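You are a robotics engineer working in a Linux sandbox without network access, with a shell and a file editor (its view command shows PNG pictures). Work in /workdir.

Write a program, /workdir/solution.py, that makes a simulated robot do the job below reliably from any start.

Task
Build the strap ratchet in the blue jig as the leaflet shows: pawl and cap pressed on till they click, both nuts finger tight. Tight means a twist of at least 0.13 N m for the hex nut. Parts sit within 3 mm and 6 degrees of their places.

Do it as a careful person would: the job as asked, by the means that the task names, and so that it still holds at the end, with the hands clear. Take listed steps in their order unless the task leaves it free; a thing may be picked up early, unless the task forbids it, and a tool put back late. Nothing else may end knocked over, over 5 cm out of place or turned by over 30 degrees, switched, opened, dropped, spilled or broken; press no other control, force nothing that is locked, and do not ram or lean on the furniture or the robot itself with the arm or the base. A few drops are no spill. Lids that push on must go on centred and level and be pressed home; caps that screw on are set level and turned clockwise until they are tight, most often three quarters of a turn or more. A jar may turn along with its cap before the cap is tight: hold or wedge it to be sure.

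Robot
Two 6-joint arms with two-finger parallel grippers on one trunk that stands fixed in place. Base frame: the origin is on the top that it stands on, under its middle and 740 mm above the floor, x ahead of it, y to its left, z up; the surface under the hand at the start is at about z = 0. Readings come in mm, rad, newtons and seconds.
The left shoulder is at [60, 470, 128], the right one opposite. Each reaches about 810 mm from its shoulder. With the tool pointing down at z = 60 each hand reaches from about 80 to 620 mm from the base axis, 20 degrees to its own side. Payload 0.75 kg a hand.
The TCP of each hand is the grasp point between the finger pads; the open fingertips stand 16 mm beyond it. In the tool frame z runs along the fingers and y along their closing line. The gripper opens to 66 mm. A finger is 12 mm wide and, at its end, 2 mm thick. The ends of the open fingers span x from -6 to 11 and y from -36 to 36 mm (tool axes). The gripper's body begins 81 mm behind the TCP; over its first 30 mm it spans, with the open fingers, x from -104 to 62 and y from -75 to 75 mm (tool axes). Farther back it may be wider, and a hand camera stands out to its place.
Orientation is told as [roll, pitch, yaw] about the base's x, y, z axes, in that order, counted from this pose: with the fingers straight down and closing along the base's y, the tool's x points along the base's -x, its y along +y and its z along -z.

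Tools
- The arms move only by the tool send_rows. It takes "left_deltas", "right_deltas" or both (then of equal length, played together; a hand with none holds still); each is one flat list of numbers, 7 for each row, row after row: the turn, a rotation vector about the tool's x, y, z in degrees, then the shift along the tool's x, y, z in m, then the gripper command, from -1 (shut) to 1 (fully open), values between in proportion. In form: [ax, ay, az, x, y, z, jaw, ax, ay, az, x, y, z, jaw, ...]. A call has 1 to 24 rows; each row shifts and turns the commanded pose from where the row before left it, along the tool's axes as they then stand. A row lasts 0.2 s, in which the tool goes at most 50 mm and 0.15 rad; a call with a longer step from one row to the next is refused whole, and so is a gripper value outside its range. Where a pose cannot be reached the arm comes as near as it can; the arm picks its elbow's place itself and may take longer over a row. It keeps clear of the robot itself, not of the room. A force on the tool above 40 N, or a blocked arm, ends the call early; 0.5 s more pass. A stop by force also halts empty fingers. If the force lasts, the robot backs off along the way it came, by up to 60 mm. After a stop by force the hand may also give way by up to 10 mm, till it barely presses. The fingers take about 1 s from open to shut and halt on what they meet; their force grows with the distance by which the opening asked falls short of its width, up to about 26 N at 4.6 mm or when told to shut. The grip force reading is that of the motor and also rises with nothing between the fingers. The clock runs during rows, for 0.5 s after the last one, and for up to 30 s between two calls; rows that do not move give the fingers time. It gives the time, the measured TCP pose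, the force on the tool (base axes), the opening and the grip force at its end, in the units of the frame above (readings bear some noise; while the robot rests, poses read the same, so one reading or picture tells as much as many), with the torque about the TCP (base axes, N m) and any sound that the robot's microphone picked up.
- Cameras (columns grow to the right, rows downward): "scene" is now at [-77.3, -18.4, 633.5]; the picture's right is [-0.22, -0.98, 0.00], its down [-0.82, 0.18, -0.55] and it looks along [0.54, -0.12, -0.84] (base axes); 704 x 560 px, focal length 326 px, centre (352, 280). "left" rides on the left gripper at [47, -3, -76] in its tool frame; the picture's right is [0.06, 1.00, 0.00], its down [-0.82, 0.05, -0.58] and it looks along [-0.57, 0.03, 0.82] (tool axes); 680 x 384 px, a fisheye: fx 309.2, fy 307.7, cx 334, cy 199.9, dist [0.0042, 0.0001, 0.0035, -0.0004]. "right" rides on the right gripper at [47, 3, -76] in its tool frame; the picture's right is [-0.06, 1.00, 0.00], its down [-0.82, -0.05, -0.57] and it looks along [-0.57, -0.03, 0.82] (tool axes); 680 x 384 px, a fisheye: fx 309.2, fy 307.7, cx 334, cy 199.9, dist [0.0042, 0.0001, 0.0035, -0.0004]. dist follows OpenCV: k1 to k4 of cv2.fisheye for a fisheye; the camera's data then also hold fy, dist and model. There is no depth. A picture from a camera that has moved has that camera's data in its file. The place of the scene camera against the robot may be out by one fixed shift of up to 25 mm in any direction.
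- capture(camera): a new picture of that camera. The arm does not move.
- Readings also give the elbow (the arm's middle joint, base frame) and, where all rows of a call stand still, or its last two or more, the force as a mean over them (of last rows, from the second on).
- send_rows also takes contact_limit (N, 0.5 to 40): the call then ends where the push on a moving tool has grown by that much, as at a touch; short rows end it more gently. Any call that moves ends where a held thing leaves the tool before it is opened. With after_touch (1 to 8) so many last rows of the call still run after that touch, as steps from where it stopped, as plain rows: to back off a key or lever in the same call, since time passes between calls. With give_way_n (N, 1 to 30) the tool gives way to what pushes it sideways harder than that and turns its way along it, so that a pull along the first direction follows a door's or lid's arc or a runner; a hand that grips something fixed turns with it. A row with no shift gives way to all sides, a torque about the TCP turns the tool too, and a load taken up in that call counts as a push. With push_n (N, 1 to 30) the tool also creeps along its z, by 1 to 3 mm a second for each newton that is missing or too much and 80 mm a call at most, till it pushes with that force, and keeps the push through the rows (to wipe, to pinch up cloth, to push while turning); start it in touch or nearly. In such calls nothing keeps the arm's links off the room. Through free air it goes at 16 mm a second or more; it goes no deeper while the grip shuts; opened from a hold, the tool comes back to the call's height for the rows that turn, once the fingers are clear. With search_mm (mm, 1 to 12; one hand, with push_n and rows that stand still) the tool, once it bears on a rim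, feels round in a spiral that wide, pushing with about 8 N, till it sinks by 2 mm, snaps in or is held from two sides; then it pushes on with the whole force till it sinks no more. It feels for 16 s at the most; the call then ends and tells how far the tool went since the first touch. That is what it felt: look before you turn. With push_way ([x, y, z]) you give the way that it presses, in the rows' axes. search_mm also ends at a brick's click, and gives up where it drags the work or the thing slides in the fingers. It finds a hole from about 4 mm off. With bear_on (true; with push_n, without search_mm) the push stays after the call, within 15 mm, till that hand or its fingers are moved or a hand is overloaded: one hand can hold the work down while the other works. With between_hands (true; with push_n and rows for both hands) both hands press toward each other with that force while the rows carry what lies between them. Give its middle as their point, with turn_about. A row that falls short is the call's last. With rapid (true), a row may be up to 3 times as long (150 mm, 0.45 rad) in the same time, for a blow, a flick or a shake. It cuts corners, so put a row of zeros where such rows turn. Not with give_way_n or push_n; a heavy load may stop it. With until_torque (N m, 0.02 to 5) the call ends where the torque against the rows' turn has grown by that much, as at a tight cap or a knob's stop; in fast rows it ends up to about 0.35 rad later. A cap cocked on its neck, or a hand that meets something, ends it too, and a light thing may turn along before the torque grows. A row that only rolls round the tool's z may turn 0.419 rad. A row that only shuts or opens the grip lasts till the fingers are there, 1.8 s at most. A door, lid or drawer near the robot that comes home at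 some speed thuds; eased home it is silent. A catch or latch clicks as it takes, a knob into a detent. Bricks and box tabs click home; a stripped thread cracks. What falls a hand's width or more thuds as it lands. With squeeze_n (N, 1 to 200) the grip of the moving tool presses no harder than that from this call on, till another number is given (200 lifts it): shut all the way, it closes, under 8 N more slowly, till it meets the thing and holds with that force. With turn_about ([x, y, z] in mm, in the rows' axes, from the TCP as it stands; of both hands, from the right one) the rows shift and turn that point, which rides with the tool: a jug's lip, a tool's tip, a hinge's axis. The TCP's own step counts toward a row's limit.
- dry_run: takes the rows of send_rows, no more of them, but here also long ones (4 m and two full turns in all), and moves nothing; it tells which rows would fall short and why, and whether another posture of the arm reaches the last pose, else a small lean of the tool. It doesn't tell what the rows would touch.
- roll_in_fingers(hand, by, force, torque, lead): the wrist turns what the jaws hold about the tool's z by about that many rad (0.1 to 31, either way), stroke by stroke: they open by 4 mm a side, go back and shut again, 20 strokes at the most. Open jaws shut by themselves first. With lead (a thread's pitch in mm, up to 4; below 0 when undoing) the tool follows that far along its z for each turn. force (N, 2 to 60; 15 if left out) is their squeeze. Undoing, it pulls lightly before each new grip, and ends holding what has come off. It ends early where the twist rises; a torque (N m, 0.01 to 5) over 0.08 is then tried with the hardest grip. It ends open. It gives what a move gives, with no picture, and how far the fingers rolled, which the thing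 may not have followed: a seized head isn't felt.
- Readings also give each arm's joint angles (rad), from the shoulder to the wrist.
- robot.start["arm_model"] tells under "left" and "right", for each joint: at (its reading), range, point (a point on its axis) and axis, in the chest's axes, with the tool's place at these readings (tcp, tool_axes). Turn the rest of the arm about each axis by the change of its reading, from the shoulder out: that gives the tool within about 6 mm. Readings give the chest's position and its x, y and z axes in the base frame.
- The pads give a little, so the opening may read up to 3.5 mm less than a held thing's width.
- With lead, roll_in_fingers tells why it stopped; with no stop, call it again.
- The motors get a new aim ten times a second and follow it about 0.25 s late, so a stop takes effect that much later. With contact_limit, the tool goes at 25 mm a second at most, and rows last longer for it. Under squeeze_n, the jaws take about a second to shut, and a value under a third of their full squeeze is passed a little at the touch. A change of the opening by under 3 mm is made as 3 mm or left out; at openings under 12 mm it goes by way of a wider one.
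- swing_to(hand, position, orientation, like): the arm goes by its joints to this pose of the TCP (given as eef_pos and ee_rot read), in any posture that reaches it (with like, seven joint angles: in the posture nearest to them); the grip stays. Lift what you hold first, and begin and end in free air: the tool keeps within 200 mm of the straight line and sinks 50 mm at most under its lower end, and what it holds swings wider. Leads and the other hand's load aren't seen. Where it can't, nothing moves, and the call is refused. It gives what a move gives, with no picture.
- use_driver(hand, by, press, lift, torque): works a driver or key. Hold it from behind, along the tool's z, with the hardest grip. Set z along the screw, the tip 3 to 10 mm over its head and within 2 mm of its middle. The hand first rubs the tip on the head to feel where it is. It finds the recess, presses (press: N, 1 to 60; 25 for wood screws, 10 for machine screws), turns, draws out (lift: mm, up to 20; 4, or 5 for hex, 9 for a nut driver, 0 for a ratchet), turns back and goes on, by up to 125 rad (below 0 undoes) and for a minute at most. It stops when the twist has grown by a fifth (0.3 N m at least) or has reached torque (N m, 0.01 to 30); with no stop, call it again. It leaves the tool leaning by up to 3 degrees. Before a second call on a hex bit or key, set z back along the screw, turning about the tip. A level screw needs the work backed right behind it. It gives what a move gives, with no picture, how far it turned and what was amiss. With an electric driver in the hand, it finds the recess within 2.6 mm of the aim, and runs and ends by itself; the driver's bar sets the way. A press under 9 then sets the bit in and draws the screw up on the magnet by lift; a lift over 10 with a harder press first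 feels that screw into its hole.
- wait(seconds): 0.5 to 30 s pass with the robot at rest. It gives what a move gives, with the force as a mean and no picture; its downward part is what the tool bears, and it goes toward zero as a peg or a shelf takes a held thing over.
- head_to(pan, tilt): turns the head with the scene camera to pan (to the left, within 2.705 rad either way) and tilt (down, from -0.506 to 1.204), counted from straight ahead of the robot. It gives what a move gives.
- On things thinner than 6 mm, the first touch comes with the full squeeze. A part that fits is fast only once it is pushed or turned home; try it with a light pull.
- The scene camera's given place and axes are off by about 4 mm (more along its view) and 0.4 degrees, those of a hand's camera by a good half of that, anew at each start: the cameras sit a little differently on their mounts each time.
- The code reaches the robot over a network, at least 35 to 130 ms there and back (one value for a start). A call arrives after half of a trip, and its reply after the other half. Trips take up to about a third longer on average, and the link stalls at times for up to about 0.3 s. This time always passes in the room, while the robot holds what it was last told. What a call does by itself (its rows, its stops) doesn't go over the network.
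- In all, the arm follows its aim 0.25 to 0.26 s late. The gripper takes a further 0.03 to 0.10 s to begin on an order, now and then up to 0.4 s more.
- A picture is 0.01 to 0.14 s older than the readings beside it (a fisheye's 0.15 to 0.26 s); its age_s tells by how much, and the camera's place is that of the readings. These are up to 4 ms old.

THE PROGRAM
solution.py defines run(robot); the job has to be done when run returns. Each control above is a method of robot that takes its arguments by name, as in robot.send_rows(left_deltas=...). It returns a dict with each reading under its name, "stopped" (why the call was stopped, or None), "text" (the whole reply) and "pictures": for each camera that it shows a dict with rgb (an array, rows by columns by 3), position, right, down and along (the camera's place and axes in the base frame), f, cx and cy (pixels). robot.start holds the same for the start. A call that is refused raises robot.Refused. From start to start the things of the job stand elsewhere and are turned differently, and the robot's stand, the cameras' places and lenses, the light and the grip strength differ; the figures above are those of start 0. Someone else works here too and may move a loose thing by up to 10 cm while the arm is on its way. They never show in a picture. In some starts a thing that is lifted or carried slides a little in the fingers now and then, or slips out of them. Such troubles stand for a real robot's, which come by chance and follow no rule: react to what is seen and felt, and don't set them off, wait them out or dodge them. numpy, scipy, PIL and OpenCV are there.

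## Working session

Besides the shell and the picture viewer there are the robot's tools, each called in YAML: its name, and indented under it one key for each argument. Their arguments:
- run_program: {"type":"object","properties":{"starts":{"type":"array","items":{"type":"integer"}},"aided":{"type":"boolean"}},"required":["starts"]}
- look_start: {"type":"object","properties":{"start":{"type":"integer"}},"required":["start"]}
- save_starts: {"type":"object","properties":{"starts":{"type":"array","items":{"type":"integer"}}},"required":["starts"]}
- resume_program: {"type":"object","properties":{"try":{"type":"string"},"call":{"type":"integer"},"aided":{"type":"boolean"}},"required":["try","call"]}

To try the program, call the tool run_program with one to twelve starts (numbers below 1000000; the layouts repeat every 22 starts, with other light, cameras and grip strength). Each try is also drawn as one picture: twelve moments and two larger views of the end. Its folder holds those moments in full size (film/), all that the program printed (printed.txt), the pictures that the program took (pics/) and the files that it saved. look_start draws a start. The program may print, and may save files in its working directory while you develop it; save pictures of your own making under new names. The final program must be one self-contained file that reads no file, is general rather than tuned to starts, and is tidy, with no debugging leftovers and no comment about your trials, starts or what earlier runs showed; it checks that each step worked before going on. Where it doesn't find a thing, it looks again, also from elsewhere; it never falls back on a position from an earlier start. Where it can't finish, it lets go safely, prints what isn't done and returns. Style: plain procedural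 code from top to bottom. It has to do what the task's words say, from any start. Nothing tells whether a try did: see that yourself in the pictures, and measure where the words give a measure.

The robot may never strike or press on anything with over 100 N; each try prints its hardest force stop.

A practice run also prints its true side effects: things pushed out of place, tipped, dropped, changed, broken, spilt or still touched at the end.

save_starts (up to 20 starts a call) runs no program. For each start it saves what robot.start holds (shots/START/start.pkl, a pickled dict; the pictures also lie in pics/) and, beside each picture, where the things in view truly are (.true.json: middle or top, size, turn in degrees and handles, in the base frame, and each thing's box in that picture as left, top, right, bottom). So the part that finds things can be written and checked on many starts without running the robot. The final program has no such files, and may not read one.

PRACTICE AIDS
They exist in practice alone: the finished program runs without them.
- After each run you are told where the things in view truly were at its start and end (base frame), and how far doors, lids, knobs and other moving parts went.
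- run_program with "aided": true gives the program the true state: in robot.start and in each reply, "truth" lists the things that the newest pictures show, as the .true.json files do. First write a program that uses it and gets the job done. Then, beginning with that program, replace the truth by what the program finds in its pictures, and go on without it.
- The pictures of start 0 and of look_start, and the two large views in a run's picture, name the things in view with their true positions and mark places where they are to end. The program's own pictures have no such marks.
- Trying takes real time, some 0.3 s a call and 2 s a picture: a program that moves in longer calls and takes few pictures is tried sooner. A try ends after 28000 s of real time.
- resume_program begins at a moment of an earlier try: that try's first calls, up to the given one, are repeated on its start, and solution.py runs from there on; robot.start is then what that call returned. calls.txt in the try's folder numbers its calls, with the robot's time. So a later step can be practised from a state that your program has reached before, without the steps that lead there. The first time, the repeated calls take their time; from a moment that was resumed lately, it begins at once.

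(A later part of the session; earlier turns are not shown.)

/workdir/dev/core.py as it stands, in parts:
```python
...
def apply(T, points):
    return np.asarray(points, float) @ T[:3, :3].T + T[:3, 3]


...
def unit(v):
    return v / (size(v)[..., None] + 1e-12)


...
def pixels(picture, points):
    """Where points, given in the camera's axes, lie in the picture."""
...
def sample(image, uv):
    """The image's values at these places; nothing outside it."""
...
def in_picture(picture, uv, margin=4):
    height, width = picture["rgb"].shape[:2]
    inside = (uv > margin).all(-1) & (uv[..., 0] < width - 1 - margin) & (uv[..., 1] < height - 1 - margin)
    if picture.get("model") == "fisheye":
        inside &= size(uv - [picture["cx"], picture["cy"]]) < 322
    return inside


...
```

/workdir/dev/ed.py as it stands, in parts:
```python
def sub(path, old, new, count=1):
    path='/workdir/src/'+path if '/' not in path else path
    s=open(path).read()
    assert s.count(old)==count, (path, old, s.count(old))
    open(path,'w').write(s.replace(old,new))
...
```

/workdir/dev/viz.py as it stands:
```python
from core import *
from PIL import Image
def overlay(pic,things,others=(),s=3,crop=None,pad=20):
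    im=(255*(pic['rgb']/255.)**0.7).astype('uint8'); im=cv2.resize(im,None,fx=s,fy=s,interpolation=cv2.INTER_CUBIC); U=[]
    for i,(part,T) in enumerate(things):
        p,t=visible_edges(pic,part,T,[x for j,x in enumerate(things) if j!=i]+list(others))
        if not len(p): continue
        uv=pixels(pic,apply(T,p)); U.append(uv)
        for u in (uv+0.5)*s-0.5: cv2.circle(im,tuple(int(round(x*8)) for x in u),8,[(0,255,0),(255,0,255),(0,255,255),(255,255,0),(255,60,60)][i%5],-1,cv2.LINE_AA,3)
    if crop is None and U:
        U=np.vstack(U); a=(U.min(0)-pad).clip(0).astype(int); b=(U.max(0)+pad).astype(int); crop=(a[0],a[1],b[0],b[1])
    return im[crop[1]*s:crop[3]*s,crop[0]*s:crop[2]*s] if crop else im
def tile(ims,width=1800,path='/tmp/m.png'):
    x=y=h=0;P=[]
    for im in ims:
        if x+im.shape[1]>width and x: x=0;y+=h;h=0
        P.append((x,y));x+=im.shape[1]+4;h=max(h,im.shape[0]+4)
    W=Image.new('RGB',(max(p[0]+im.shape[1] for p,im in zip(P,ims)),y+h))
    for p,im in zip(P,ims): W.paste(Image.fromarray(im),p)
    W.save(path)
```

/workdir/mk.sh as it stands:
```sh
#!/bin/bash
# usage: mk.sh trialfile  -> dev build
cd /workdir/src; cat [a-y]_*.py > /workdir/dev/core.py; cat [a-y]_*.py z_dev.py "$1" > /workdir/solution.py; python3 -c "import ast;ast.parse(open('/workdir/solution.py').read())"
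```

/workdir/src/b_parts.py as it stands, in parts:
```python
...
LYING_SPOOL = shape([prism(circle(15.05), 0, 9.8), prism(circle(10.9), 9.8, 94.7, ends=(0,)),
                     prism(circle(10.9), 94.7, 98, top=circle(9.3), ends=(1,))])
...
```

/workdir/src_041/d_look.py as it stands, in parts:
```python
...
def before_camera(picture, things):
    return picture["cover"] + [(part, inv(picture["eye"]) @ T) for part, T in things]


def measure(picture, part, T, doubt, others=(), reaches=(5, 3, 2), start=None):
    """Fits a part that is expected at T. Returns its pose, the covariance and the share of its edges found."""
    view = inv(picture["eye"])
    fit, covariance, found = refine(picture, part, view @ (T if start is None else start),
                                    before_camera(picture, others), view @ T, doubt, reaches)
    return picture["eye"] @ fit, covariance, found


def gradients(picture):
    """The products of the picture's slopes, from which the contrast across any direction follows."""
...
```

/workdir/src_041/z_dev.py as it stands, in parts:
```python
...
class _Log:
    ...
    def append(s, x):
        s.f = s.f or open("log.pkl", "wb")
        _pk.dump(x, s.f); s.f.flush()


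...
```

```bash
cd /workdir && cat src/g_hand.py
```

```text
# ---------------------------------------------------------------- taking and setting down

def held_pose(arm):
    return tool(arm) @ arm.grasp


def see_part(picture, part):
    """Measures a loose part anew, from near. Returns whether it is there."""
    things, eye, middle, T = standing(part), picture["eye"][:3, 3], part.shape["middle"], part.pose
    for reach in (40, 10):
        guesses = [about(apply(T, middle), a * Z) @ T for a in (0, -0.07, 0.07)]
        for _, U in search(picture, shape_at(part.name, T), guesses, reach, things)[:1]:
            ray, turned = apply(U, middle) - eye, flat(0, 0, 0, yaw_of(U @ inv(T))) @ T
            T = moved(turned, eye + ray * (middle_of(part) - eye)[2] / ray[2] - apply(turned, middle))
    T, found = fit_resting(picture, part.name, T, things)
    say("seen", part.name, "found %.2f tilt %.0f" % (found, 57.3 * tilt_of(T)), six(inv(part.pose) @ T) * DEG); keep("seen " + part.name, picture, T=T, name=part.name)  #D
    if found > 0.5:
        part.pose = T
    return found > 0.5


def see_around(picture, part):
    """Measures anew what stands next to the part."""
    for other in cell.loose:
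        if other is not part and clearance(apply(part.pose, [GRASPS[part.name][0]]), [(other.shape, other.pose)], 60) < 60:
            T, found = fit_part(picture, other.name, other.pose, standing(other))
            if found > 0.7 and tilt_of(other.pose) < 0.01:
                other.pose = levelled(T)
    for k, (stand, T) in enumerate(cell.stands):
        T, _, found = measure(picture, stand, T, spread([3, 3, 2], [0.002, 0.002, 0.01]), standing(), (8, 5, 2))
        if found > 0.6:
            cell.stands[k] = stand, levelled(T)


def see_held(arm, picture):
    """Measures how the part sits in the fingers, where it may have turned or slid down. Returns whether it shows."""
    name, part, others = arm.held.name, shape_at(arm.held.name, held_pose(arm)), [(cell.assembly, cell.jig)]
    T, pads, point = held_pose(arm), tool(arm) @ pose((PAD_X, 0, 10)), np.array(GRASPS[name][0])
    near, wide = (restate(spread(*doubt), inv(T) @ pads) for doubt in (([1.5, 0.7, 1.5], [0.02, 0.05, 0.04]),
                                                                       ([3, 1, 3], [0.08, 0.15, 0.15])))
    best = measure(picture, part, T, near, others, (8, 5, 3, 2))
    drops = np.arange(-9, part["corners"][:, 2].max() - apply(inv(T), pads[:3, 3])[2] + 8, 3)
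    spins = np.arange(-9, 10) * 0.1 if name in ("pawl", "nut", "wheel", "lower handle arm") else ()
    for count in range(4):
        last, U = best, best[0]
        guesses = [pads @ pose((x, 0, z), b * Y) @ inv(pads) @ U
                   for x, z in ((0, 0), (0, -4), (0, 4), (-3, 0), (3, 0)) for b in np.arange(-3, 4) * 0.1]
        guesses += [U @ pose(-drop * Z) for drop in drops] + [U @ about(point, a * Z) for a in spins]
        if count == 1 and best[2] < 0.55:
            guesses = [pads @ pose(turn=b * Y) @ inv(pads) @ T @ pose(-drop * Z)
                       for drop in drops for b in np.arange(-8, 9) * 0.1]
        fits = [measure(picture, part, guess, wide, others, (8, 5, 3, 2))
                for _, guess in search(picture, part, guesses, 6 * (count > 0), others)[:8]]
        best = max(fits + [last], key=lambda fit: fit[2] + (0.06 - 0.04 * (count > 0)) * (fit is last))
        if best is last and (count or best[2] > 0.55):
            break
    say("  held found %.2f" % best[2], six(inv(pads) @ best[0] @ inv(T) @ pads) * DEG, "w", arm.opening, "rounds", count); keep("hand " + arm.held.name, picture, T=best[0], name=arm.held.name, was=T)  #D
    if best[2] > 0.45:
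        arm.grasp = inv(tool(arm)) @ best[0] @ pose(turn=-yaw_of(inv(T) @ best[0]) * (name == "spool") * Z)
    return best[2] > 0.45


def holds_well(arm, swing=0.3):
    """Looks whether the part still sits in the fingers much as it did."""
    before = inv(arm.grasp)
    shows = see_held(arm, look(arm))
    slide = apply(arm.grasp @ before, (PAD_X, 0, 10)) - (PAD_X, 0, 10)
    return shows and size(slide) < 9 and size(turn_of(before @ arm.grasp)[:2]) < swing


def home_in(arm, T, point):
    """Steers the tool's `point` down to where it lies at T, or till it bears on something. Returns how far above
    that it stays."""
    for count in range(7):
        off = apply(tool(arm), point) - apply(T, point)
        say("   down", off, "lag %.1f" % lag(arm))  #D
        if off[2] < 1.2 and size(off[:2]) < 0.9 + 0.15 * count or lag(arm) > 7:
            break
        steer(arm, moved(T, max(off[2] - 5, 0) * Z), point)
    return apply(tool(arm), point)[2] - apply(T, point)[2]


def take(arm, part, G, swing):
    """Picks the part up with the grasp G, in which it may swing by so much. Returns False where a near look calls for
    another plan, or where the part slid and has been put back."""
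    (point, _, width, _), before = GRASPS[part.name], part.pose
    top = apply(before, part.shape["corners"])[:, 2].max()
    picture = look_from(arm, raised(arm, before @ G, max((before @ G)[2, 3] + 55, top + 35)))
    cell.spot = middle_of(part)
    if not see_part(picture, part):
        forget(part)
        return False
    see_around(picture, part)
    T, change, arm.jaw = part.pose @ G, six(inv(before @ G) @ part.pose @ G), jaw_for(part)
    if size(change[:3]) > 15 or size(change[3:]) > 0.15 or room(T, arm.jaw, standing(part) + cell.stands) < 0.5:
        return False
    come_to(arm, moved(T, 4 * Z))
    short, arm.grasp = home_in(arm, T, np.array([PAD_X, 0, 10])), inv(G)
    if short < 4:
        if apply(T, gripper_points(0))[:, 2].min() < 1:
            sink(arm, part.pose, -5, 2.5, 2)
            shift(arm, max(lag(arm) - 1, 0) * Z, rest=0)
        set_jaw(arm, 0)
    forget(part)
    say("closed", arm.opening, "short %.1f" % short)  #D
    if not -6 < arm.opening - width < 3.5:
        raise Trouble(f"the fingers missed the {part.name}")
    arm.grasp, arm.held, part.width = inv(tool(arm)) @ part.pose, part, arm.opening
    arm.grasp = moved(arm.grasp, -apply(arm.grasp, point)[1] * Y)
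    rise(arm, 35)
    if not holds_well(arm, swing):
        say("SLID")  #D
        lay_down(arm)
    return arm.held is not None


def above(arm, target):
    """How far the held part is above its target."""
    return held_pose(arm)[2, 3] - target[2, 3]


def lead(arm, target, up):
    """One small move of the held part toward the place `up` above its target."""
    steer(arm, moved(target, up * Z) @ inv(arm.grasp), arm.grasp[:3, 3])
    status(arm, target, "   lead %.0f" % up)  #D


def sink(arm, target, to, step=3.0, firm=3.5):
    """Lowers the held part till it is `to` above its target, or till it bears on something so that the tool stays
    behind by `firm`. Returns whether it got there."""
    free = max(lag(arm), 0)
    while above(arm, target) > to:
        before = above(arm, target)
        depth = min(step, before - to + 2)
        if not shift(arm, -depth * Z, 8):
            return False
        status(arm, target, "   sink")  #D
        if before - above(arm, target) > max(0.6 * depth, depth - 4):
            free = max(lag(arm), 0)
        elif lag(arm) - free > firm:
            return False
    return True


def let_go(arm):
    """Opens the fingers and lifts them clear of the part."""
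    part, arm.held = arm.held, None
    part.pose = at_rest(part.name, held_pose(arm))
    cell.spot = middle_of(part)
    shift(arm, max(lag(arm), 0) * Z, rest=0)
    set_jaw(arm, arm.opening + 10)
    rise(arm, max(apply(part.pose, part.shape["corners"])[:, 2].max() + 30 - tool(arm)[2, 3], 45))
    return part


def hover(arm, T):
    """Carries the held part to a little above T."""
    T = T @ inv(arm.grasp)
    travel(arm, raised(arm, T, T[2, 3] + 30))


def set_down(arm, spot):
    """Stands the held part on the table."""
    hover(arm, moved(spot, 12 * Z))
    if see_held(arm, look(arm)):
        come_to(arm, moved(spot, 12 * Z) @ inv(arm.grasp))
    sink(arm, spot, -8, 4, 2.5)
    cell.loose.append(let_go(arm))


def fetch(name, places, rise):
    """Takes a part of this name with a grasp that suits one of the places, if need be by way of the table.
    Returns the arm and the place."""
    for _ in range(9):
        find_missing()
        part, stops, (arm, G, place) = choose(name, places, rise)
        say("=====", name, "stops", stops, arm.hand, "from", middle_of(part).round(), "tilt %.0f" % (57.3 * tilt_of(part.pose)), "lean %.0f" % (180 - 57.3 * tilt_of(G)), "turn %.0f" % (57.3 * yaw_of(G @ pose(turn=DOWN))), "to", place[:3, 3].round(), joints(arm, place @ G))  #D
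        if take(arm, part, G, 0.6 if stops else 0.3):
            if not stops:
                return arm, place
            set_down(arm, place)
    raise Trouble(f"the {name} cannot be taken")


def back_off(arm):
    """Gets the hand up and free. What it holds goes back on the table."""
    if not arm.held:
        set_jaw(arm, max(arm.opening + 10, 30))
    rise(arm, max(235 - tool(arm)[2, 3], 1))
    if arm.held:
        arm.held.pose, G = held_pose(arm), inv(arm.grasp)
        spots, dues = free_spots(arm.held, pose() if tilt_of(arm.held.pose) < 1.2 else at_rest(arm.held.name, arm.held.pose))
        spots = spots[np.argsort(dues + effort(arm, spots, G[None], 25)[:, 0])[:60]]
        set_down(arm, next((spot for spot in spots if room(moved(spot @ G, 8 * Z), OPEN, standing() + cell.stands) > 3
                            and passable(arm, spot @ G)), spots[0]))


def lay_down(arm):
    """Lowers what the hand holds right where it is, and lets go of it when it rests."""
    if arm.held:
        sink(arm, pose(), 30, 20)
        sink(arm, pose(), -50, 5)
        cell.loose.append(let_go(arm))
```

```bash
cd /workdir && cat src/h_steps.py src/i_run.py src/z_dev.py trials/t16.py trials/d18.py
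```

```text
# ---------------------------------------------------------------- the assembly

# The leaflet's steps: the part, the earlier step whose part it goes on (None: the jig), its place on that, the turns
# that are as good, and how far above its place it first meets its seat.
STEPS = (
    ("spool", None, flat(0, 0, 14, 0), HALF_TURNS, 9.5),
    ("lower handle arm", 0, flat(0, 0, 24, 0), (0,), 88),
    ("wheel", 0, flat(0, 0, 28, 0), HALF_TURNS, 84),
    ("lower frame plate", 0, flat(0, 0, 32, np.pi), (0,), 80),
    ("grip", 1, flat(115, 0, 28, 0), ANY_TURN, 89),
    ("sleeve", 3, flat(-100, 0, 36, 0), ANY_TURN, 72),
    ("upper frame plate", 3, flat(0, 0, 90, np.pi), (0,), 22),
    ("wheel", 0, flat(0, 0, 94, 0), HALF_TURNS, 18),
    ("upper handle arm", 1, flat(0, 0, 98, 0), (0,), 19),
    ("cap", 0, flat(0, 0, 103.5, 0), ANY_TURN, 8.5),
    ("pawl", 6, flat(-55, 4, 94, 0), (0,), 10),
    ("nut", 1, flat(115, 0, 102, 0), ANY_TURN, 15),
    ("nut", 3, flat(-100, 0, 94, 0), ANY_TURN, 14),
)
# How far above its place a part may rest before it is pressed or screwed home.
PROUD = {"spool": 3.5, "cap": 4, "pawl": 4.5, "nut": 13.3}
TIP = 0.1
THREAD_PITCH, THREAD_START = 1.75, 13.0


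def find_missing():
    """Looks for the parts that are still needed and whose places are not known."""
    names = [step[0] for step in STEPS[len(cell.built):]]
    for part in cell.loose:
        names.remove(part.name)
    if names:
        seek(names, cell.spot)


def seat(place, mate):
    """The place, shifted as the part that it is on has been seen to sit. A plate also turns with the one under it."""
    if mate is None:
        return place
    name, _, planned, _, _ = STEPS[mate]
    off = cell.built[mate][1] @ inv(planned)
    if name == "spool":
        return moved(place, off[:3, 3] * [1, 1, 0])
    return levelled(off) @ place


def see_jig(picture, key, others=()):
    """The jig's pose in this picture: as it shows, and made level about the point `key` in the jig's axes."""
    near, wide = (restate(spread(*doubt), pose(key)) for doubt in ((1.5, 0.005), (4, 0.012)))
    T, _, found = measure(picture, cell.assembly, cell.jig, near, others, (6, 4, 2))
    if found < 0.6:
        guesses = [nearer(picture, cell.jig, key, factor) for factor in (0.94, 0.97, 1, 1.03, 1.06)]
        for _, guess in search(picture, cell.assembly, guesses, 16, others)[:3]:
            U, _, more = measure(picture, cell.assembly, cell.jig, wide, others, (6, 4, 2), guess)
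            T, found = (U, more) if more > found + 0.1 else (T, found)
    J = moved(levelled(T), apply(T, key) - apply(levelled(T), key))
    say("  jig found %.2f" % found, six(inv(cell.jig) @ J) * DEG); keep("jig", picture, T=T, shape=cell.assembly)  #D
    if found < 0.45:
        raise Trouble("the jig is not where it was")
    return T, J


def see_seat(arm, place, mate, entry):
    """Measures the held part and its seat in a new picture. Returns where the part belongs."""
    picture = look(arm)
    if not see_held(arm, picture):
        raise Trouble(f"the {arm.held.name} does not show in the fingers")
    held = [(arm.held.shape, held_pose(arm))]
    jig = see_jig(picture, apply(place, entry * Z), held)[1]
    if mate is not None:
        part, T = cell.built[mate]
        others = held + [(JIG, jig)] + [(other, jig @ U) for other, U in cell.built if U is not T]
        doubt = spread([0.6, 0.6, 0.3], [0.002, 0.002, 0.008])
        fit, covariance, found = measure(picture, part, jig @ T, doubt, others, (4, 2))
        say("  mate found %.2f" % found, six(inv(jig @ T) @ fit) * DEG)  #D
        if found > 0.5:
            cell.built[mate] = part, flat(*(inv(jig) @ fit)[:2, 3], T[2, 3], yaw_of(inv(jig) @ fit))
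    return jig @ seat(place, mate)


def line_up(arm, target, up):
    """Brings the held part to `up` above its target, and right over it."""
    off = six(inv(moved(target, up * Z)) @ held_pose(arm))
    if size(off[:2]) > 4.5 or size(off[3:5]) > 0.025 or not -1.5 < off[2] < 12:
        come_to(arm, moved(target, (up + 3) * Z) @ inv(arm.grasp))
        status(arm, target, "   again")  #D
    for count in range(5):
        off = six(inv(target) @ held_pose(arm))
        if off[2] < up + 1.2 and size(off[:2]) < 0.55 + 0.1 * count and abs(off[5]) < 0.015:
            break
        lead(arm, target, max(up, off[2] - 6))


def enter(arm, target, entry):
    """Lowers the held part past the rim of its seat, feeling round where it bears on it. Returns whether it is in."""
    inside = THREAD_START if arm.held.name == "nut" else entry - 3
    for _ in range(6):
        if above(arm, target) < inside or lag(arm) > 2.5:
            break
        lead(arm, target, above(arm, target) - 2.5)
    for radius in (2.0, 3.2, 0):
        if above(arm, target) < max(entry - 1.2, inside) and sink(arm, target, inside, 2, 2):
            return True
        if radius:
            shift(arm, min(lag(arm) - 3, 1) * Z, rest=0)
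            wiggle(arm, radius)
            status(arm, target, "   wiggle")  #D
    return False


def tip_in(arm, target, entry):
    """Sets the spool's flange into its close socket: aslant, near side first. Returns whether it is in."""
    inward = unit((arm.shoulder - cell.jig[:3, 3]) * [1, 1, 0])
    aslant = about(target[:3, 3], TIP * np.cross(Z, inward)) @ target
    line_up(arm, moved(aslant, -1.5 * inward), entry + 3)
    for _ in range(4):
        if above(arm, target) > entry + 0.7 and lag(arm) < 1.5:
            lead(arm, moved(aslant, -1.5 * inward), max(above(arm, target) - 2, entry - 0.3))
    lead(arm, moved(aslant, 0.6 * inward), entry)
    if not enter(arm, moved(aslant, 0.6 * inward), entry):
        return False
    ends = [joints(arm, T) for T in (goal(arm), about(held_pose(arm)[:3, 3], -TIP * np.cross(Z, inward)) @ goal(arm))]
    return send(arm, [forward(arm, q) for q in np.linspace(*ends, 5)])


def put(arm, place, mate, entry):
    """Lowers the held part onto its seat. Where it catches, it is measured, lifted and tried again a little aside.
    Returns where the part belongs."""
    name = arm.held.name
    inward = unit((arm.shoulder - cell.jig[:3, 3]) * [1, 1, 0])
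    T = moved(cell.jig @ seat(place, mate), (entry + 10) * Z)
    T = about(T[:3, 3], TIP * np.cross(Z, inward) * (name == "spool")) @ T
    hover(arm, T)
    if not holds_well(arm) or name == "nut" and tilt_of(arm.grasp) < np.pi - 0.09:
        raise Trouble(f"the {name} has slid in the fingers")
    come_to(arm, T @ inv(arm.grasp))
    target = see_seat(arm, place, mate, entry)
    for attempt in range(6):
        aside = moved(target, 1.0 * (attempt > 1) * np.array([np.cos(2.2 * attempt), np.sin(2.2 * attempt), 0]))
        if name == "spool":
            entered = tip_in(arm, aside, entry)
        elif attempt and above(arm, target) < entry - 4 and tilt_of(held_pose(arm)) < 0.08:
            back = about(held_pose(arm)[:3, 3], yaw_of(inv(held_pose(arm)) @ target) * Z)
            move(arm, moved(back @ goal(arm), (lag(arm) - 3) * Z))
            entered = above(arm, target) > PROUD.get(name, 2)
            if entered:
                wiggle(arm, 2.5)
        else:
            line_up(arm, aside, entry + 3)
            entered = enter(arm, aside, entry)
        if entered and name != "nut" and sink(arm, target, 12, 25):
            sink(arm, target, 2.2 if name in ("cap", "pawl") else 0.3, 4, 3.5 + attempt)
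        target = see_seat(arm, place, mate, max(above(arm, target), 0))
        status(arm, target, "put %d" % attempt)  #D
        off = inv(target) @ held_pose(arm)
        down = apply(off, GRASPS[name][0][0] * X)[2] < PROUD.get(name, 2) and size(off[:2, 3]) < 4
        if down and tilt_of(off) < 0.12 and (abs(yaw_of(off)) < 0.06 or name != "pawl"):
            return target
    raise Trouble(f"the {name} does not go onto its seat")


def see_built(picture, name, place, entry):
    """The pose in the jig's axes in which the picture shows the part on its seat, home or not; or None."""
    part = SHAPES[name]
    jig = see_jig(picture, place[:3, 3], [(part, cell.jig @ place)])[0]
    turns = np.arange(-13, 13) * 0.12 if name in ("spool", "pawl") else (0, 0.12, -0.12, 0.35, -0.35)
    guesses = [jig @ place @ pose(z * Z, a * Z) for z in np.arange(0, entry + 2, 3.0) for a in turns]
    guesses = [jig @ place] + [T for _, T in search(picture, part, guesses, 8, [(cell.assembly, jig)])[:3]]
    doubt = spread([1.2, 1.2, 2], [0.01, 0.01, 0.08])
    fits = [measure(picture, part, T, doubt, [(cell.assembly, jig)], (6, 4, 2)) for T in guesses]
    T, _, found = max(fits, key=lambda fit: fit[2] + 0.05 * (fit is fits[0]))
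    say("built", name, np.array([fit[2] for fit in fits]), six(inv(jig @ place) @ T) * DEG); keep("built " + name, picture, T=T, name=name)  #D
    say("   paint", paint_shows(picture, name, T, [(cell.assembly, jig)]))  #D
    return levelled(inv(jig) @ T) if found > 0.58 and paint_shows(picture, name, T, [(cell.assembly, jig)]) else None


def press_home(arm, post, top):
    """Presses on the point `top` with the shut fingertips, harder and harder, till it clicks."""
    point = np.array([PAD_X, 0, TIP_Z])
    T, arm.jaw = moved(post, top - apply(post, point)), 0
    set_jaw(arm, 0, rest=0)
    come_to(arm, moved(T, 6 * Z))
    home_in(arm, moved(T, 1.5 * Z), point)
    for force in (12, 19, 26, 30):
        if "snap" not in cell.sounds:
            down = [float(value) for value in -goal(arm)[2, :3]]
            take_in(robot.send_rows(**rows_for(arm, arm.aim, [arm.aim] * 7), push_n=force, push_way=down))
            arm.unsure = True
            say("  push", force, apply(tool(arm), point) - top, arm.force, cell.sounds)  #D
    rise(arm, 70)


def roll(arm, by, down=0.0, step=0.3, axis=0.0, **options):
    """Turns the tool clockwise, as seen from above, and lowers it meanwhile. Returns whether it got there."""
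    start, shares = goal(arm), np.linspace(0, 1, int(abs(by) / step) + 2)[1:]
    return send(arm, [moved(start, -down * k * Z) @ about(axis * X, by * k * Z) for k in shares], **options)


def see_nut(arm, nut, seat_height):
    """The pose of the nut on its stud, turned as nearly like the tool as its six sides allow. Far down the thread it
    hardly shows against the steel under it, but it cannot have come off."""
    picture, yaw = look(arm), yaw_of(tool(arm) @ pose(turn=DOWN))
    doubt = spread([1, 1, 1.5], [0.02, 0.02, 0.15])
    fits = [measure(picture, SHAPES["nut"], flat(*nut[:3, 3] + z * Z, yaw + a), doubt, [(cell.assembly, cell.jig)],
                    (7, 5, 3, 2)) for z in (0, 2) for a in (0, 0.35, -0.35)]
    T, _, found = max(fits, key=lambda fit: fit[2])
    say("   nut %.2f" % found, T[:3, 3] - nut[:3, 3], "to tool", apply(inv(tool(arm)) @ T, 6 * Z), "yaw %.0f" % (57.3 * wrap(yaw_of(T) - yaw, np.pi / 3))); keep("nut", picture, T=T, name="nut")  #D
    if found < 0.45 and nut[2, 3] > seat_height + 8:
        raise Trouble("the nut is not on its stud")
    T = T if found > 0.45 else nut
    cell.threaded = inv(cell.jig) @ T if T[2, 3] < seat_height + 8 else None
    return flat(*T[:3, 3], yaw + wrap(yaw_of(T) - yaw, np.pi / 3))


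def grip_nut(arm, nut, pad):
    """Shuts the open fingers on the nut's flats, with the nut's axis `pad` beside the tool's."""
    T, point = nut @ grasp_pose((0, 0, 7), 5, 0, 0, pad), np.array([pad, 0, TIP_Z])
    off = six(inv(T) @ tool(arm))
    if size(off[:2]) > 6 or size(off[3:5]) > 0.04 or not -6 < off[2] < 3:
        come_to(arm, moved(T, 3 * Z))
    elif abs(off[5]) > 0.05:
        roll(arm, -off[5], rest=1)
    home_in(arm, moved(T, 0.5 * Z), point)
    set_jaw(arm, 0, rest=0)
    if abs(arm.opening - 18) > 2.5:
        raise Trouble("the fingers missed the nut")


def twist(arm):
    return cell.reply[arm.hand + "_wrist_torque"][2]


def stroke(arm, nut, seat_height):
    """Turns the gripped nut as far as the wrist goes, opens the fingers and turns them back. Returns the nut's new
    pose, and whether it has run freely."""
    by, before = 2.6 - joints(arm, arm.aim)[5], joints(arm, arm.told)[5]
    end = max(nut[2, 3] - by * THREAD_PITCH / (2 * np.pi), seat_height)
    free = roll(arm, by, np.clip(apply(tool(arm), TIP_Z * Z)[2] - end - 5.5, 0, 2), until_torque=0.15)
    turned = joints(arm, arm.told)[5] - before
    nut = moved(levelled(nut), -turned * THREAD_PITCH / (2 * np.pi) * Z) @ pose(turn=-turned * Z)
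    say("  stroke", free, "q5 %.2f" % joints(arm, arm.told)[5], "w", arm.opening, "tq", twist(arm), "height %.1f" % (nut[2, 3] - seat_height), "tips %.1f" % (apply(tool(arm), TIP_Z * Z) - nut[:3, 3])[2], "lag %.1f" % lag(arm))  #D
    arm.held, arm.jaw = None, 32
    shift(arm, max(lag(arm) + 5, 0) * Z, rest=3)
    roll(arm, -np.pi / 3 * np.floor((joints(arm, arm.aim)[5] + (2.7 if free else 0.5)) / (np.pi / 3)), step=0.41)
    return see_nut(arm, nut, seat_height), free


def tighten(arm, nut):
    """Turns the seated nut in small steps till the twist has grown well over what is asked, and opens the fingers.
    Returns whether it did grow so."""
    roll(arm, 0.1)
    friction, twists = twist(arm), [0]
    grip_nut(arm, nut, PAD_X)
    while len(twists) < 22 and min(twists[-2:]) < 0.26:
        roll(arm, 0.025 if twists[-1] > 0.08 else 0.06, axis=PAD_X)
        twists.append(twist(arm) - friction)
    say("  tighten friction", friction, np.array(twists), "w", arm.opening)  #D
    set_jaw(arm, 32)
    return min(twists[-2:]) >= 0.26


def screw_on(arm, nut, seat_height):
    """Runs the nut down its stud, stroke by stroke, and tightens it. Returns its pose."""
    if arm.held:
        shift(arm, (lag(arm) - 2) * Z)
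    else:
        arm.jaw, nut = 32, see_nut(arm, nut, seat_height)
        grip_nut(arm, nut, 0)
    for _ in range(16):
        nut, free = stroke(arm, nut, seat_height)
        if not free and nut[2, 3] < seat_height + 4:
            if tighten(arm, nut):
                rise(arm, 45)
                return nut
            nut = see_nut(arm, nut, seat_height)
        grip_nut(arm, nut, 0)
    raise Trouble("the nut does not get tight")


def check_built(arm, picture, name, place, turns, entry):
    """The pose, in the jig's axes, of the part where it is seen to sit on its seat; else None."""
    T = see_built(picture, name, place, entry)
    if T is None:
        picture = look_at(apply(cell.jig @ place, SHAPES[name]["middle"]), 190, arm) or picture
        T = see_built(picture, name, place, entry)
    if T is None:
        return cell.threaded
    off = inv(place) @ T
    if off[2, 3] < PROUD.get(name, 2) + 0.5 and (len(turns) > 2 or abs(wrap(yaw_of(off), 2 * np.pi / len(turns))) < 0.08):
        return T
    say("MISPLACED", name)  #D
    cell.loose.append(SimpleNamespace(name=name, shape=SHAPES[name], pose=cell.jig @ T))
    return None


def do_step(name, mate, place, turns, entry):
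    """Works at a step of the leaflet till the part is seen to sit in its place, and is fast where it has to be.
    Returns its turn there."""
    post, troubled, cell.threaded = None, False, None
    for _ in range(14):
        try:
            for each in arms.values() if troubled else ():
                post = None if each.held else post
                back_off(each)
            troubled = False
            if post is None:
                seated = cell.jig @ seat(place, mate)
                arm, chosen = fetch(name, [seated @ pose(turn=a * Z) for a in turns], entry + 22)
                post, cell.sounds = chosen @ inv(arm.grasp), ""
                checkpoint("held%d" % len(cell.built))  #D
                target = put(arm, place @ inv(seated) @ chosen, mate, entry)
                post = target @ inv(arm.grasp)
                if name == "nut":
                    return yaw_of(inv(cell.jig) @ screw_on(arm, held_pose(arm), target[2, 3]))
                let_go(arm)
                set_jaw(arm, OPEN, rest=0)
                picture = look(arm)
            else:
                top = apply(cell.jig @ place, SHAPES[name]["corners"])[:, 2].max()
                picture = look_from(arm, raised(arm, post, max(post[2, 3] + 45, top + 35)))
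            T = check_built(arm, picture, name, seat(place, mate), turns, entry)
            if T is None:
                post = None
            elif name == "nut":
                return yaw_of(inv(cell.jig) @ screw_on(arm, cell.jig @ T, (cell.jig @ place)[2, 3]))
            elif name in ("cap", "pawl") and "snap" not in cell.sounds:
                press_home(arm, post, apply(cell.jig @ T, 13 * Z))
            else:
                return yaw_of(T)
        except Trouble as trouble:
            say("TROUBLE", trouble)  #D
            troubled = True
    raise Trouble(f"the {name} does not get into its place")


def survey():
    """Learns the arms' offsets and finds everything on the table."""
    for arm in arms.values():
        park(arm)
    overview()
    pictures = []
    for arm in arms.values():
        use(arm)
        pictures += calibrate(arm)
    cell.furniture[-1] = LEAFLET, moved(cell.furniture[-1][1], (cell.jig - cell.jig_guess)[:3, 3] * [1, 1, 0])
    for picture in pictures:
        arm = arms[picture["hand"]]
        picture.update(eye=forward(arm, picture["joints"] + arm.offsets) @ arm.mount, cover=fingers(inv(arm.mount), OPEN))
    list_views(pictures[0])
    seek([step[0] for step in STEPS], pictures=pictures)


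def run(machine):
    global robot
    robot = machine
    set_up(robot.start)
    try:
        survey()
        checkpoint("survey")  #D
        for name, mate, place, turns, entry in STEPS:
            turn = do_step(name, mate, place, turns, entry)
            cell.built.append((SHAPES[name], flat(*seat(place, mate)[:3, 3], turn)))
            cell.assembly = joined([(JIG, np.eye(4))] + cell.built)
            checkpoint("built%d" % len(cell.built))  #D
        print("The ratchet is built.")
    except Exception as trouble:
        import traceback; print(traceback.format_exc())  #D
        print(f"Stopped: {trouble}. Not done: " + ", ".join(step[0] for step in STEPS[len(cell.built):]) + ".")
    for arm, action in product(arms.values(), (back_off, lay_down, park)):
        try:
            action(arm)
        except (Trouble, robot.Refused) as trouble:
            print(f"The {arm.hand} hand may not be clear: {trouble}.")


# ================================================================ DEV ONLY
import pickle as _pk, os as _os, time as _time
np.set_printoptions(precision=2, suppress=True, linewidth=200)
DEG = np.array([1, 1, 1, 57.3, 57.3, 57.3])


class _Log:
    f = None
    def append(s, x):
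        s.f = s.f or open("log.pkl", "wb")
        _pk.dump(x, s.f); s.f.flush()


LOG = _Log()


class Logged:
    def __init__(s, r):
        s.r = r; s.start = r.start; s.Refused = r.Refused; s.n = 0; s.truth = r.start.get("truth"); s.clock = r.start["clock"]
        LOG.append(("start", {}, r.start))

    def __getattr__(s, name):
        def call(**k):
            reply = getattr(s.r, name)(**k)
            s.n += 1
            LOG.append((name, k, {a: b for a, b in reply.items() if a != "pictures"}))
            if reply.get("truth"): s.truth = reply["truth"]
            s.clock = reply.get("clock", s.clock)
            if name != "dry_run" and (reply.get("stopped") or any("reach" in key for key in reply)):
                print("   !!", s.n, name, reply.get("stopped"), [(key, reply[key]) for key in reply if "reach" in key])
            for key in reply:
                if "sound" in key or "hear" in key: print("   SOUND", s.n, key, reply[key])
            return reply
        return call


def say(*a):
    print("[%d %.0fs]" % (robot.n, robot.clock), *a)


def status(arm, target, tag):
    say(tag, six(inv(target) @ held_pose(arm)) * DEG, "pull", (goal(arm)[:3, 3] - tool(arm)[:3, 3]).round(1))


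def checkpoint(name):
    _pk.dump(dict(arms=arms, cell=cell, n=robot.n), open("ck_%s.pkl" % name, "wb"))
    say("checkpoint", name)


def restore(path):
    d = _pk.load(open(path, "rb")); arms.update(d["arms"]); cell.__dict__.update(d["cell"].__dict__); robot.n = d["n"]


def keep(tag, picture, **k):
    LOG.append(("keep", tag, dict({a: b for a, b in picture.items() if a not in ("tones", "slopes", "cover", "above")}, n=robot.n,
                                  arms=_pk.loads(_pk.dumps(arms)), **k)))


final_run = run


def run(real):
    global robot
    import sys
    robot = Logged(real); out = sys.stdout; sys.stdout = open("log.txt", "w", buffering=1); t0 = _time.time()
    try:
        trial()
    except Exception:
        import traceback; print(traceback.format_exc())
    say("end", "wall %.0f cpu %.0f rss %d" % (_time.time() - t0, _time.process_time(), __import__("resource").getrusage(0).ru_maxrss // 1000))
    sys.stdout = out; print(open("log.txt").read()[-130:])


def trial():
    final_run(robot)


DROP = (0, 1, 2)
LAST = 3


def trial():
    rng = np.random.default_rng(int(abs(robot.start["left_eef_pos"][0] * 10 + robot.start["right_force"][0] * 1000)))
    real_put, done = put, set()

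    def dropping_put(arm, place, mate, entry):
        k = len(cell.built)
        if k in DROP and k not in done:
            done.add(k)
            T = moved(cell.jig @ place, (entry + 40) * Z) @ inv(arm.grasp)
            path = route(arm, tool(arm), T, 200, 0)
            cut = int(rng.integers(2, 8))
            follow(arm, path[:cut], rest=0)
            name, arm.held, arm.jaw = arm.held.name, None, OPEN
            follow(arm, path[cut:cut + 2])
            cell.spot = tool(arm)[:3, 3]
            say("DROP", name, cell.spot)
            raise Trouble("dropped")
        return real_put(arm, place, mate, entry)

    real_find = find_missing

    def telling_find():
        real_find()
        name = STEPS[len(cell.built)][0]
        if len(cell.built) in done:
            say("KNOWN", [(middle_of(p).round(), round(57.3 * tilt_of(p.pose))) for p in cell.loose if p.name == name],
                [(t["centre"], t["tilt"]) for t in robot.truth or () if name.split()[-1] in t["name"] and name.split()[0] in t["name"] and "cap" not in t["name"]])

    real_step = do_step

    def limited_step(*a):
        if len(cell.built) >= LAST:
            raise Failure("enough")
        return real_step(*a)

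    globals().update(put=dropping_put, find_missing=telling_find, do_step=limited_step)
    final_run(robot)
```

```bash
cd /workdir && ./mk.sh /workdir/trials/t16.py && time python3 dev/t_ly.py; cat dev/kv.py
```

```text
043_start2 true 0.49(10,-172) 0.54(10,-171) 0.36(28,7) 0.52(11,-172) | false 0.51 0.57 0.03 0.42 0.45 0.35 0.00
043_start18 true 0.61(6,-132) 0.65(6,-132) 0.00(14,-130) | false 0.31 0.48 0.14 0.14 0.58 0.37 0.44 0.28 0.49 0.44
043_start21 true 0.76(7,84) 0.74(7,85) 0.76(7,84) 0.75(7,85) | false 0.43 0.21 0.57 0.23 0.43 0.52 0.43 0.75
043_start21 true 0.41(9,84) 0.68(9,84) 0.59(9,84) 0.67(10,85) | false 0.34 0.34 0.32 0.70 0.53 0.40 0.59
043_start13 true 0.89(8,117) 0.76(4,118) 0.72(4,118) 0.69(5,117) | false
043_start14 true 0.71(10,112) 0.74(7,113) | false
import sys,pickle,glob
sys.path.insert(0,'/workdir/dev')
import core
from core import *
import viz
np.set_printoptions(precision=2,suppress=True,linewidth=200)
DEG=np.array([1,1,1,57.3,57.3,57.3])
def rundir(n): return (glob.glob(f'/workdir/runs/{n}') or sorted(glob.glob(f'/workdir/runs/{n}*')))[-1]
def load(run):
    f=open(rundir(run)+'/log.pkl','rb'); L=[]
    while True:
        try: L.append(pickle.load(f))
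        except Exception: break
    return L[0] if isinstance(L[0],list) else L
def keeps(run):
    L=load(run); out=[]
    for l in L:
        if l[0]=='keep':
            p=dict(l[2]); p['tag']=l[1]
            a=[a for a in p['arms'].values() if size((tool(a)@a.mount)[:3,3]-p['eye'][:3,3])<1]
            p['arm']=a[0] if a else None
            p['cover']=fingers(inv(a[0].mount),a[0].opening) if a else []
            out.append(p)
    return out
def ov(p,things,s=3,crop=None,pad=20,label=None):
    im=viz.overlay(p,[(a,inv(p['eye'])@T) for a,T in things],p['cover'],s,crop,pad).copy()
    cv2.putText(im,label or f"{p.get('n')} {p.get('tag')}",(3,14),0,0.5,(255,255,0),1); return im
def raw(p,crop=(0,0,680,384),s=2): return ov(p,[],s,crop)
import json
FULL = {"spool": "slotted spool", "wheel": "toothed wheel", "grip": "handle grip", "sleeve": "spacer sleeve", "cap": "spool cap", "pawl": "locking pawl", "nut": "hex nut","board":"ratchet parts board","rest":"plate rest"}
def truth(s,name): return [t for t in json.load(open(f'/workdir/shots/{s%22}/pics/000_scene.true.json'))['things'] if t['name']==FULL.get(name,name)]
def survey(run):
    """scan pictures with the converged calibration"""
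    d=pickle.load(open(rundir(run)+'/ck_cal.pkl','rb')); K=[p for p in keeps(run) if p['tag'] in('scan','sight','scene')]
    arms.update(d['arms']); cell.__dict__.update(d['cell'].__dict__); fit_arms(); out=[]
    for p in K:
        if p['tag']=='scene': cell.scene=p; continue
        if p['arm'] is None: continue
        a=arms[p['arm'].hand]; a.told=p['arm'].told; p['eye']=tool(a)@a.mount; p['cover']=fingers(inv(a.mount),66); p['hand']=a.hand; out.append(p)
    return out
def around(p,P,r=40,s=4):
    u=pixels(p,apply(inv(p['eye']),P)).astype(int); return raw(p,(max(u[0]-r,0),max(u[1]-r,0),u[0]+r,u[1]+r),s)
def sees(p,P):
    c=apply(inv(p['eye']),np.array([P],float)); return in_picture(p,pixels(p,c),15)[0] and not hidden(c,np.zeros(3),p['cover'])[0]

def calls(run):
    """calls[n] = (name, args, reply) of call n (1-based)"""
    return [e for e in load(run) if e[0]!='keep']
real	0m28.225s
user	0m28.064s
sys	0m0.330s
```

View /tmp/m.png

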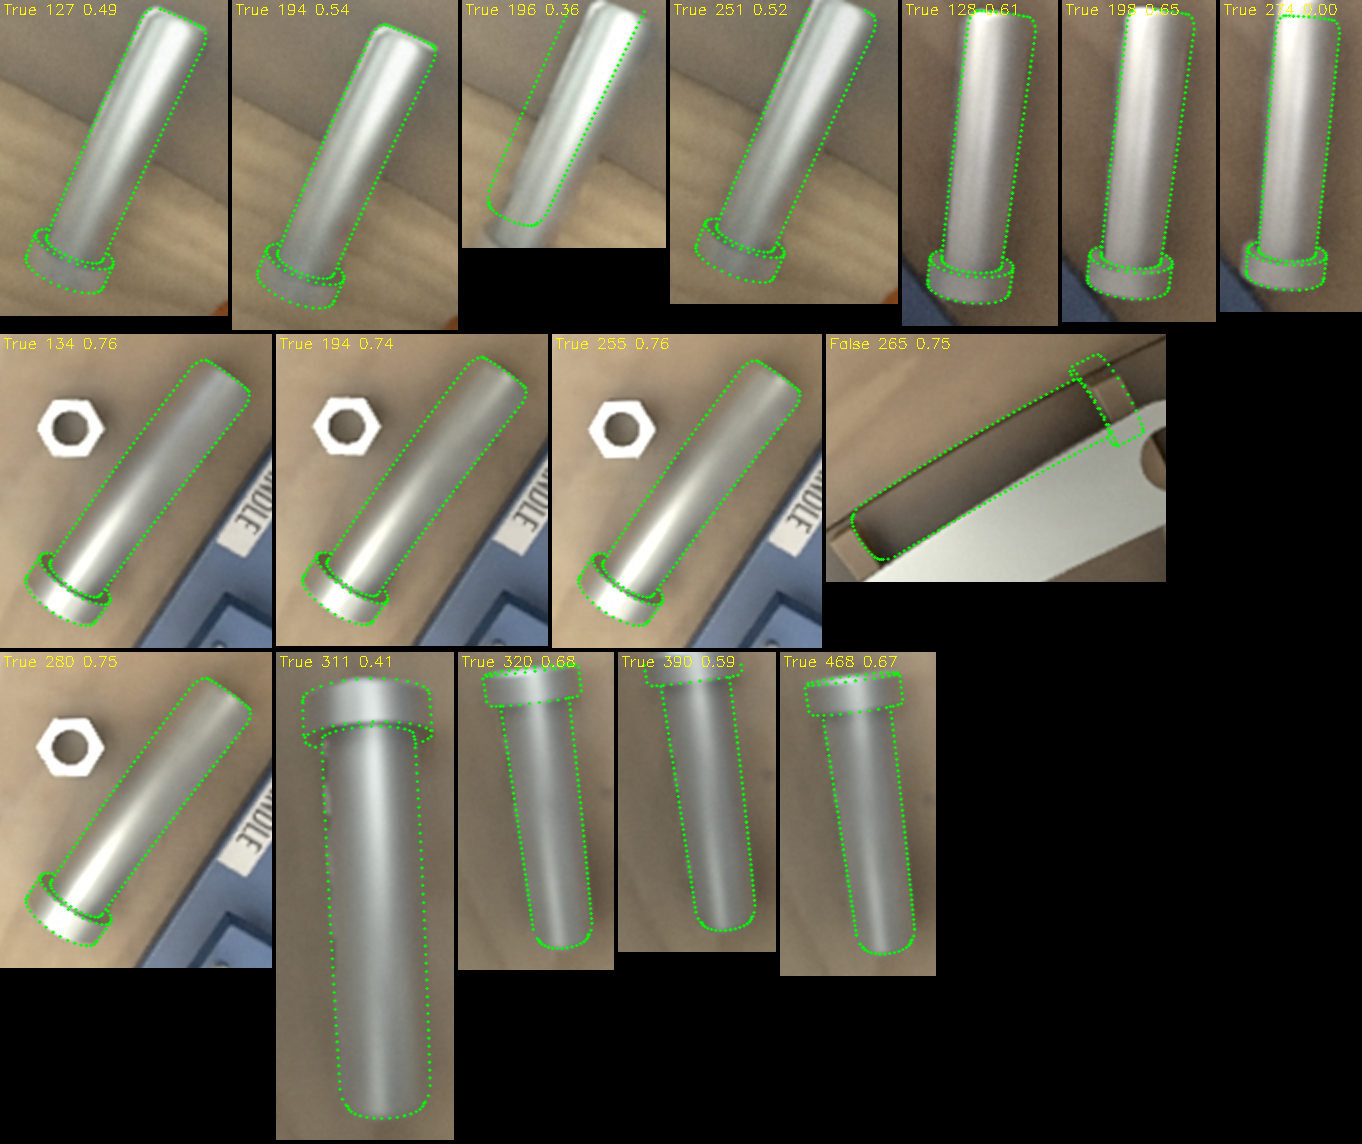

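```bash
cd /workdir && ls shots | tr '\n' ' '; cat > dev/t_tab.py <<'E'
import cv2,numpy as np,glob,os
ims=[]
for s in sorted(int(os.path.basename(d)) for d in glob.glob('/workdir/shots/*')):
    im=cv2.imread(f'/workdir/shots/{s}/pics/000_scene.png'); im=cv2.resize(im[60:460,60:660],(200,133),interpolation=cv2.INTER_AREA); cv2.putText(im,str(s),(2,12),0,0.45,(0,255,255),1); ims.append(im)
while len(ims)%7: ims.append(ims[0]*0)
cv2.imwrite('/tmp/m.png',np.vstack([np.hstack(ims[i:i+7]) for i in range(0,len(ims),7)]))
E
python3 dev/t_tab.py
```

```text
0 1 10 11 12 13 14 15 16 17 18 19 2 20 21 22 23 24 25 26 27 28 29 3 30 31 32 33 34 35 36 37 38 39 4 5 6 7 8 9 
```

View /tmp/m.png

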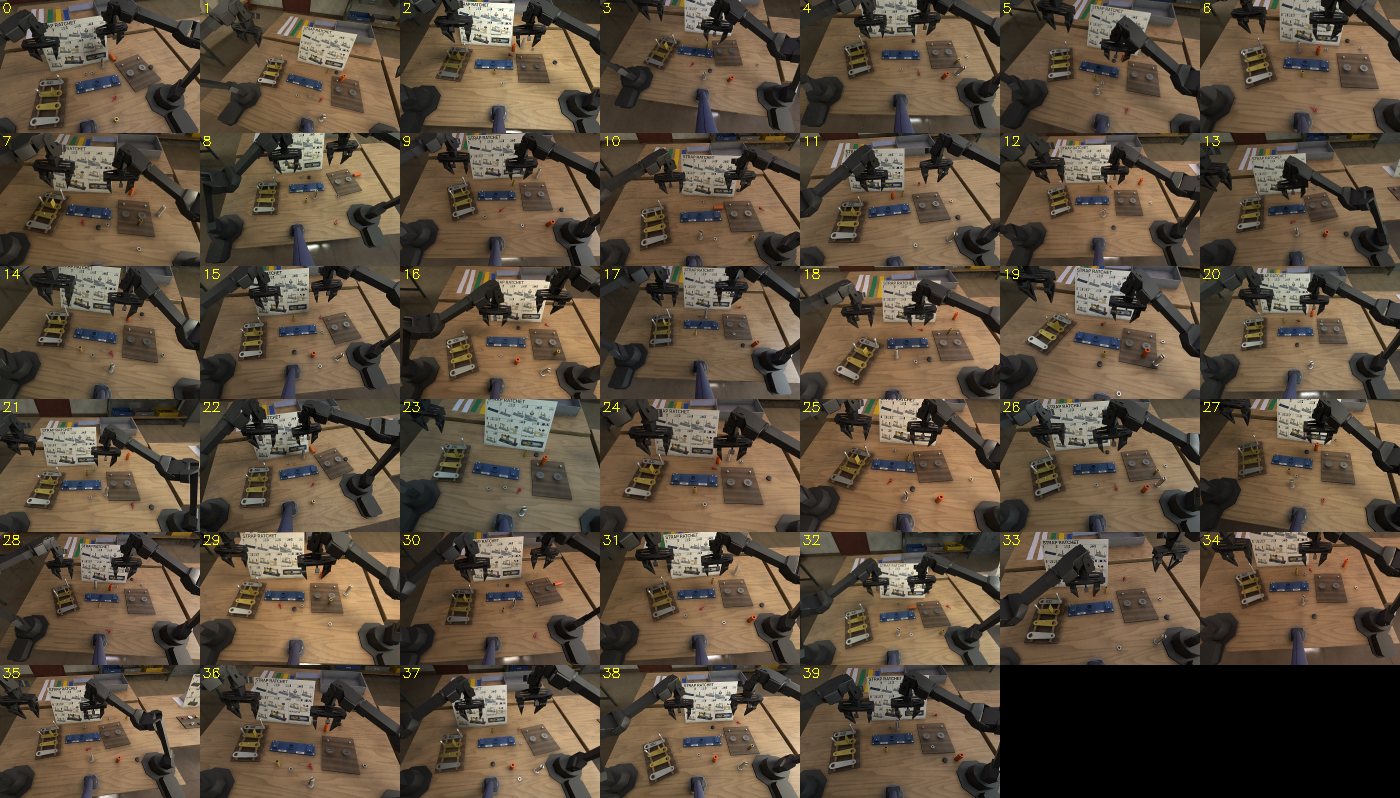

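```bash
cd /workdir && cat > /tmp/e.py <<'E'
import sys; sys.path.insert(0,'/workdir/dev')
from ed import *
sub('d_look.py','''                                    before_camera(picture, others), view @ T, doubt, reaches)
    return picture["eye"] @ fit, covariance, found
''','''                                    before_camera(picture, others), view @ T, doubt, reaches)
    if part is LYING_SPOOL and found:
        found = 0.4 * found + 0.6 * sheen(picture, fit)
    return picture["eye"] @ fit, covariance, found
''')
sub('d_look.py','''def measure(picture,''','''def sheen(picture, T):
    """The share of the spool's shaft, at T before the camera, that is paler than what lies beside it. When it lies,
    its sides mirror the table and have weak edges."""
    axis = apply(T, np.arange(16, 95, 4)[:, None] * Z)
    uv = pixels(picture, axis[:, None] + np.array([-17, 17, -6, -3, 0, 3, 6])[:, None] * unit(np.cross(axis[0], T[:3, 2])))
    blue = sample(picture["rgb"][..., 2].astype(np.float32), uv)
    shown = in_picture(picture, uv).all(1)
    return ((blue[:, 2:].max(1)[:, None] > 1.25 * blue[:, :2]).mean(1) @ shown) / max(shown.sum(), 1)


def measure(picture,''')
E
python3 /tmp/e.py; cat dev/ed.py | head -30; ./mk.sh /workdir/trials/t16.py && time python3 dev/t_ly.py
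```

```text
def sub(path, old, new, count=1):
    path='/workdir/src/'+path if '/' not in path else path
    s=open(path).read()
    assert s.count(old)==count, (path, old, s.count(old))
    open(path,'w').write(s.replace(old,new))
def fn(path, name, new):
    """replace top-level function"""
    import re
    path='/workdir/src/'+path
    s=open(path).read()
    m=re.search(r'^def %s\(.*?(?=^\S|\Z)'%name, s, re.S|re.M) if False else None
    i=s.index('def %s('%name); j=i+4
    m=re.search(r'\n\n+(?=\S)', s[j:])
    end=j+m.start()+1 if m else len(s)
    open(path,'w').write(s[:i]+new.strip('\n')+'\n'+s[end:] if new.strip() else s[:i]+s[end:].lstrip('\n'))
043_start2 true 0.00(10,-172) 0.56(20,10) 0.09(31,-173) 0.00(19,-165) | false 0.59 0.79 0.22 0.42 0.46 0.23 0.00
043_start18 true 0.84(6,-132) 0.86(6,-132) 0.00(14,-130) | false 0.34 0.59 0.06 0.15 0.00 0.43 0.59 0.46 0.25 0.14
043_start21 true 0.90(7,84) 0.89(7,85) 0.91(7,84) 0.90(7,85) | false 0.51 0.33 0.23 0.33 0.36 0.34 0.21 0.30
043_start21 true 0.50(9,96) 0.87(9,84) 0.82(9,84) 0.87(10,85) | false 0.44 0.56 0.23 0.28 0.52 0.41 0.23
043_start13 true 0.95(8,117) 0.90(4,118) 0.89(4,118) 0.88(5,117) | false
043_start14 true 0.88(10,112) 0.89(7,113) | false
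real	0m27.689s
user	0m27.531s
sys	0m0.312s
```

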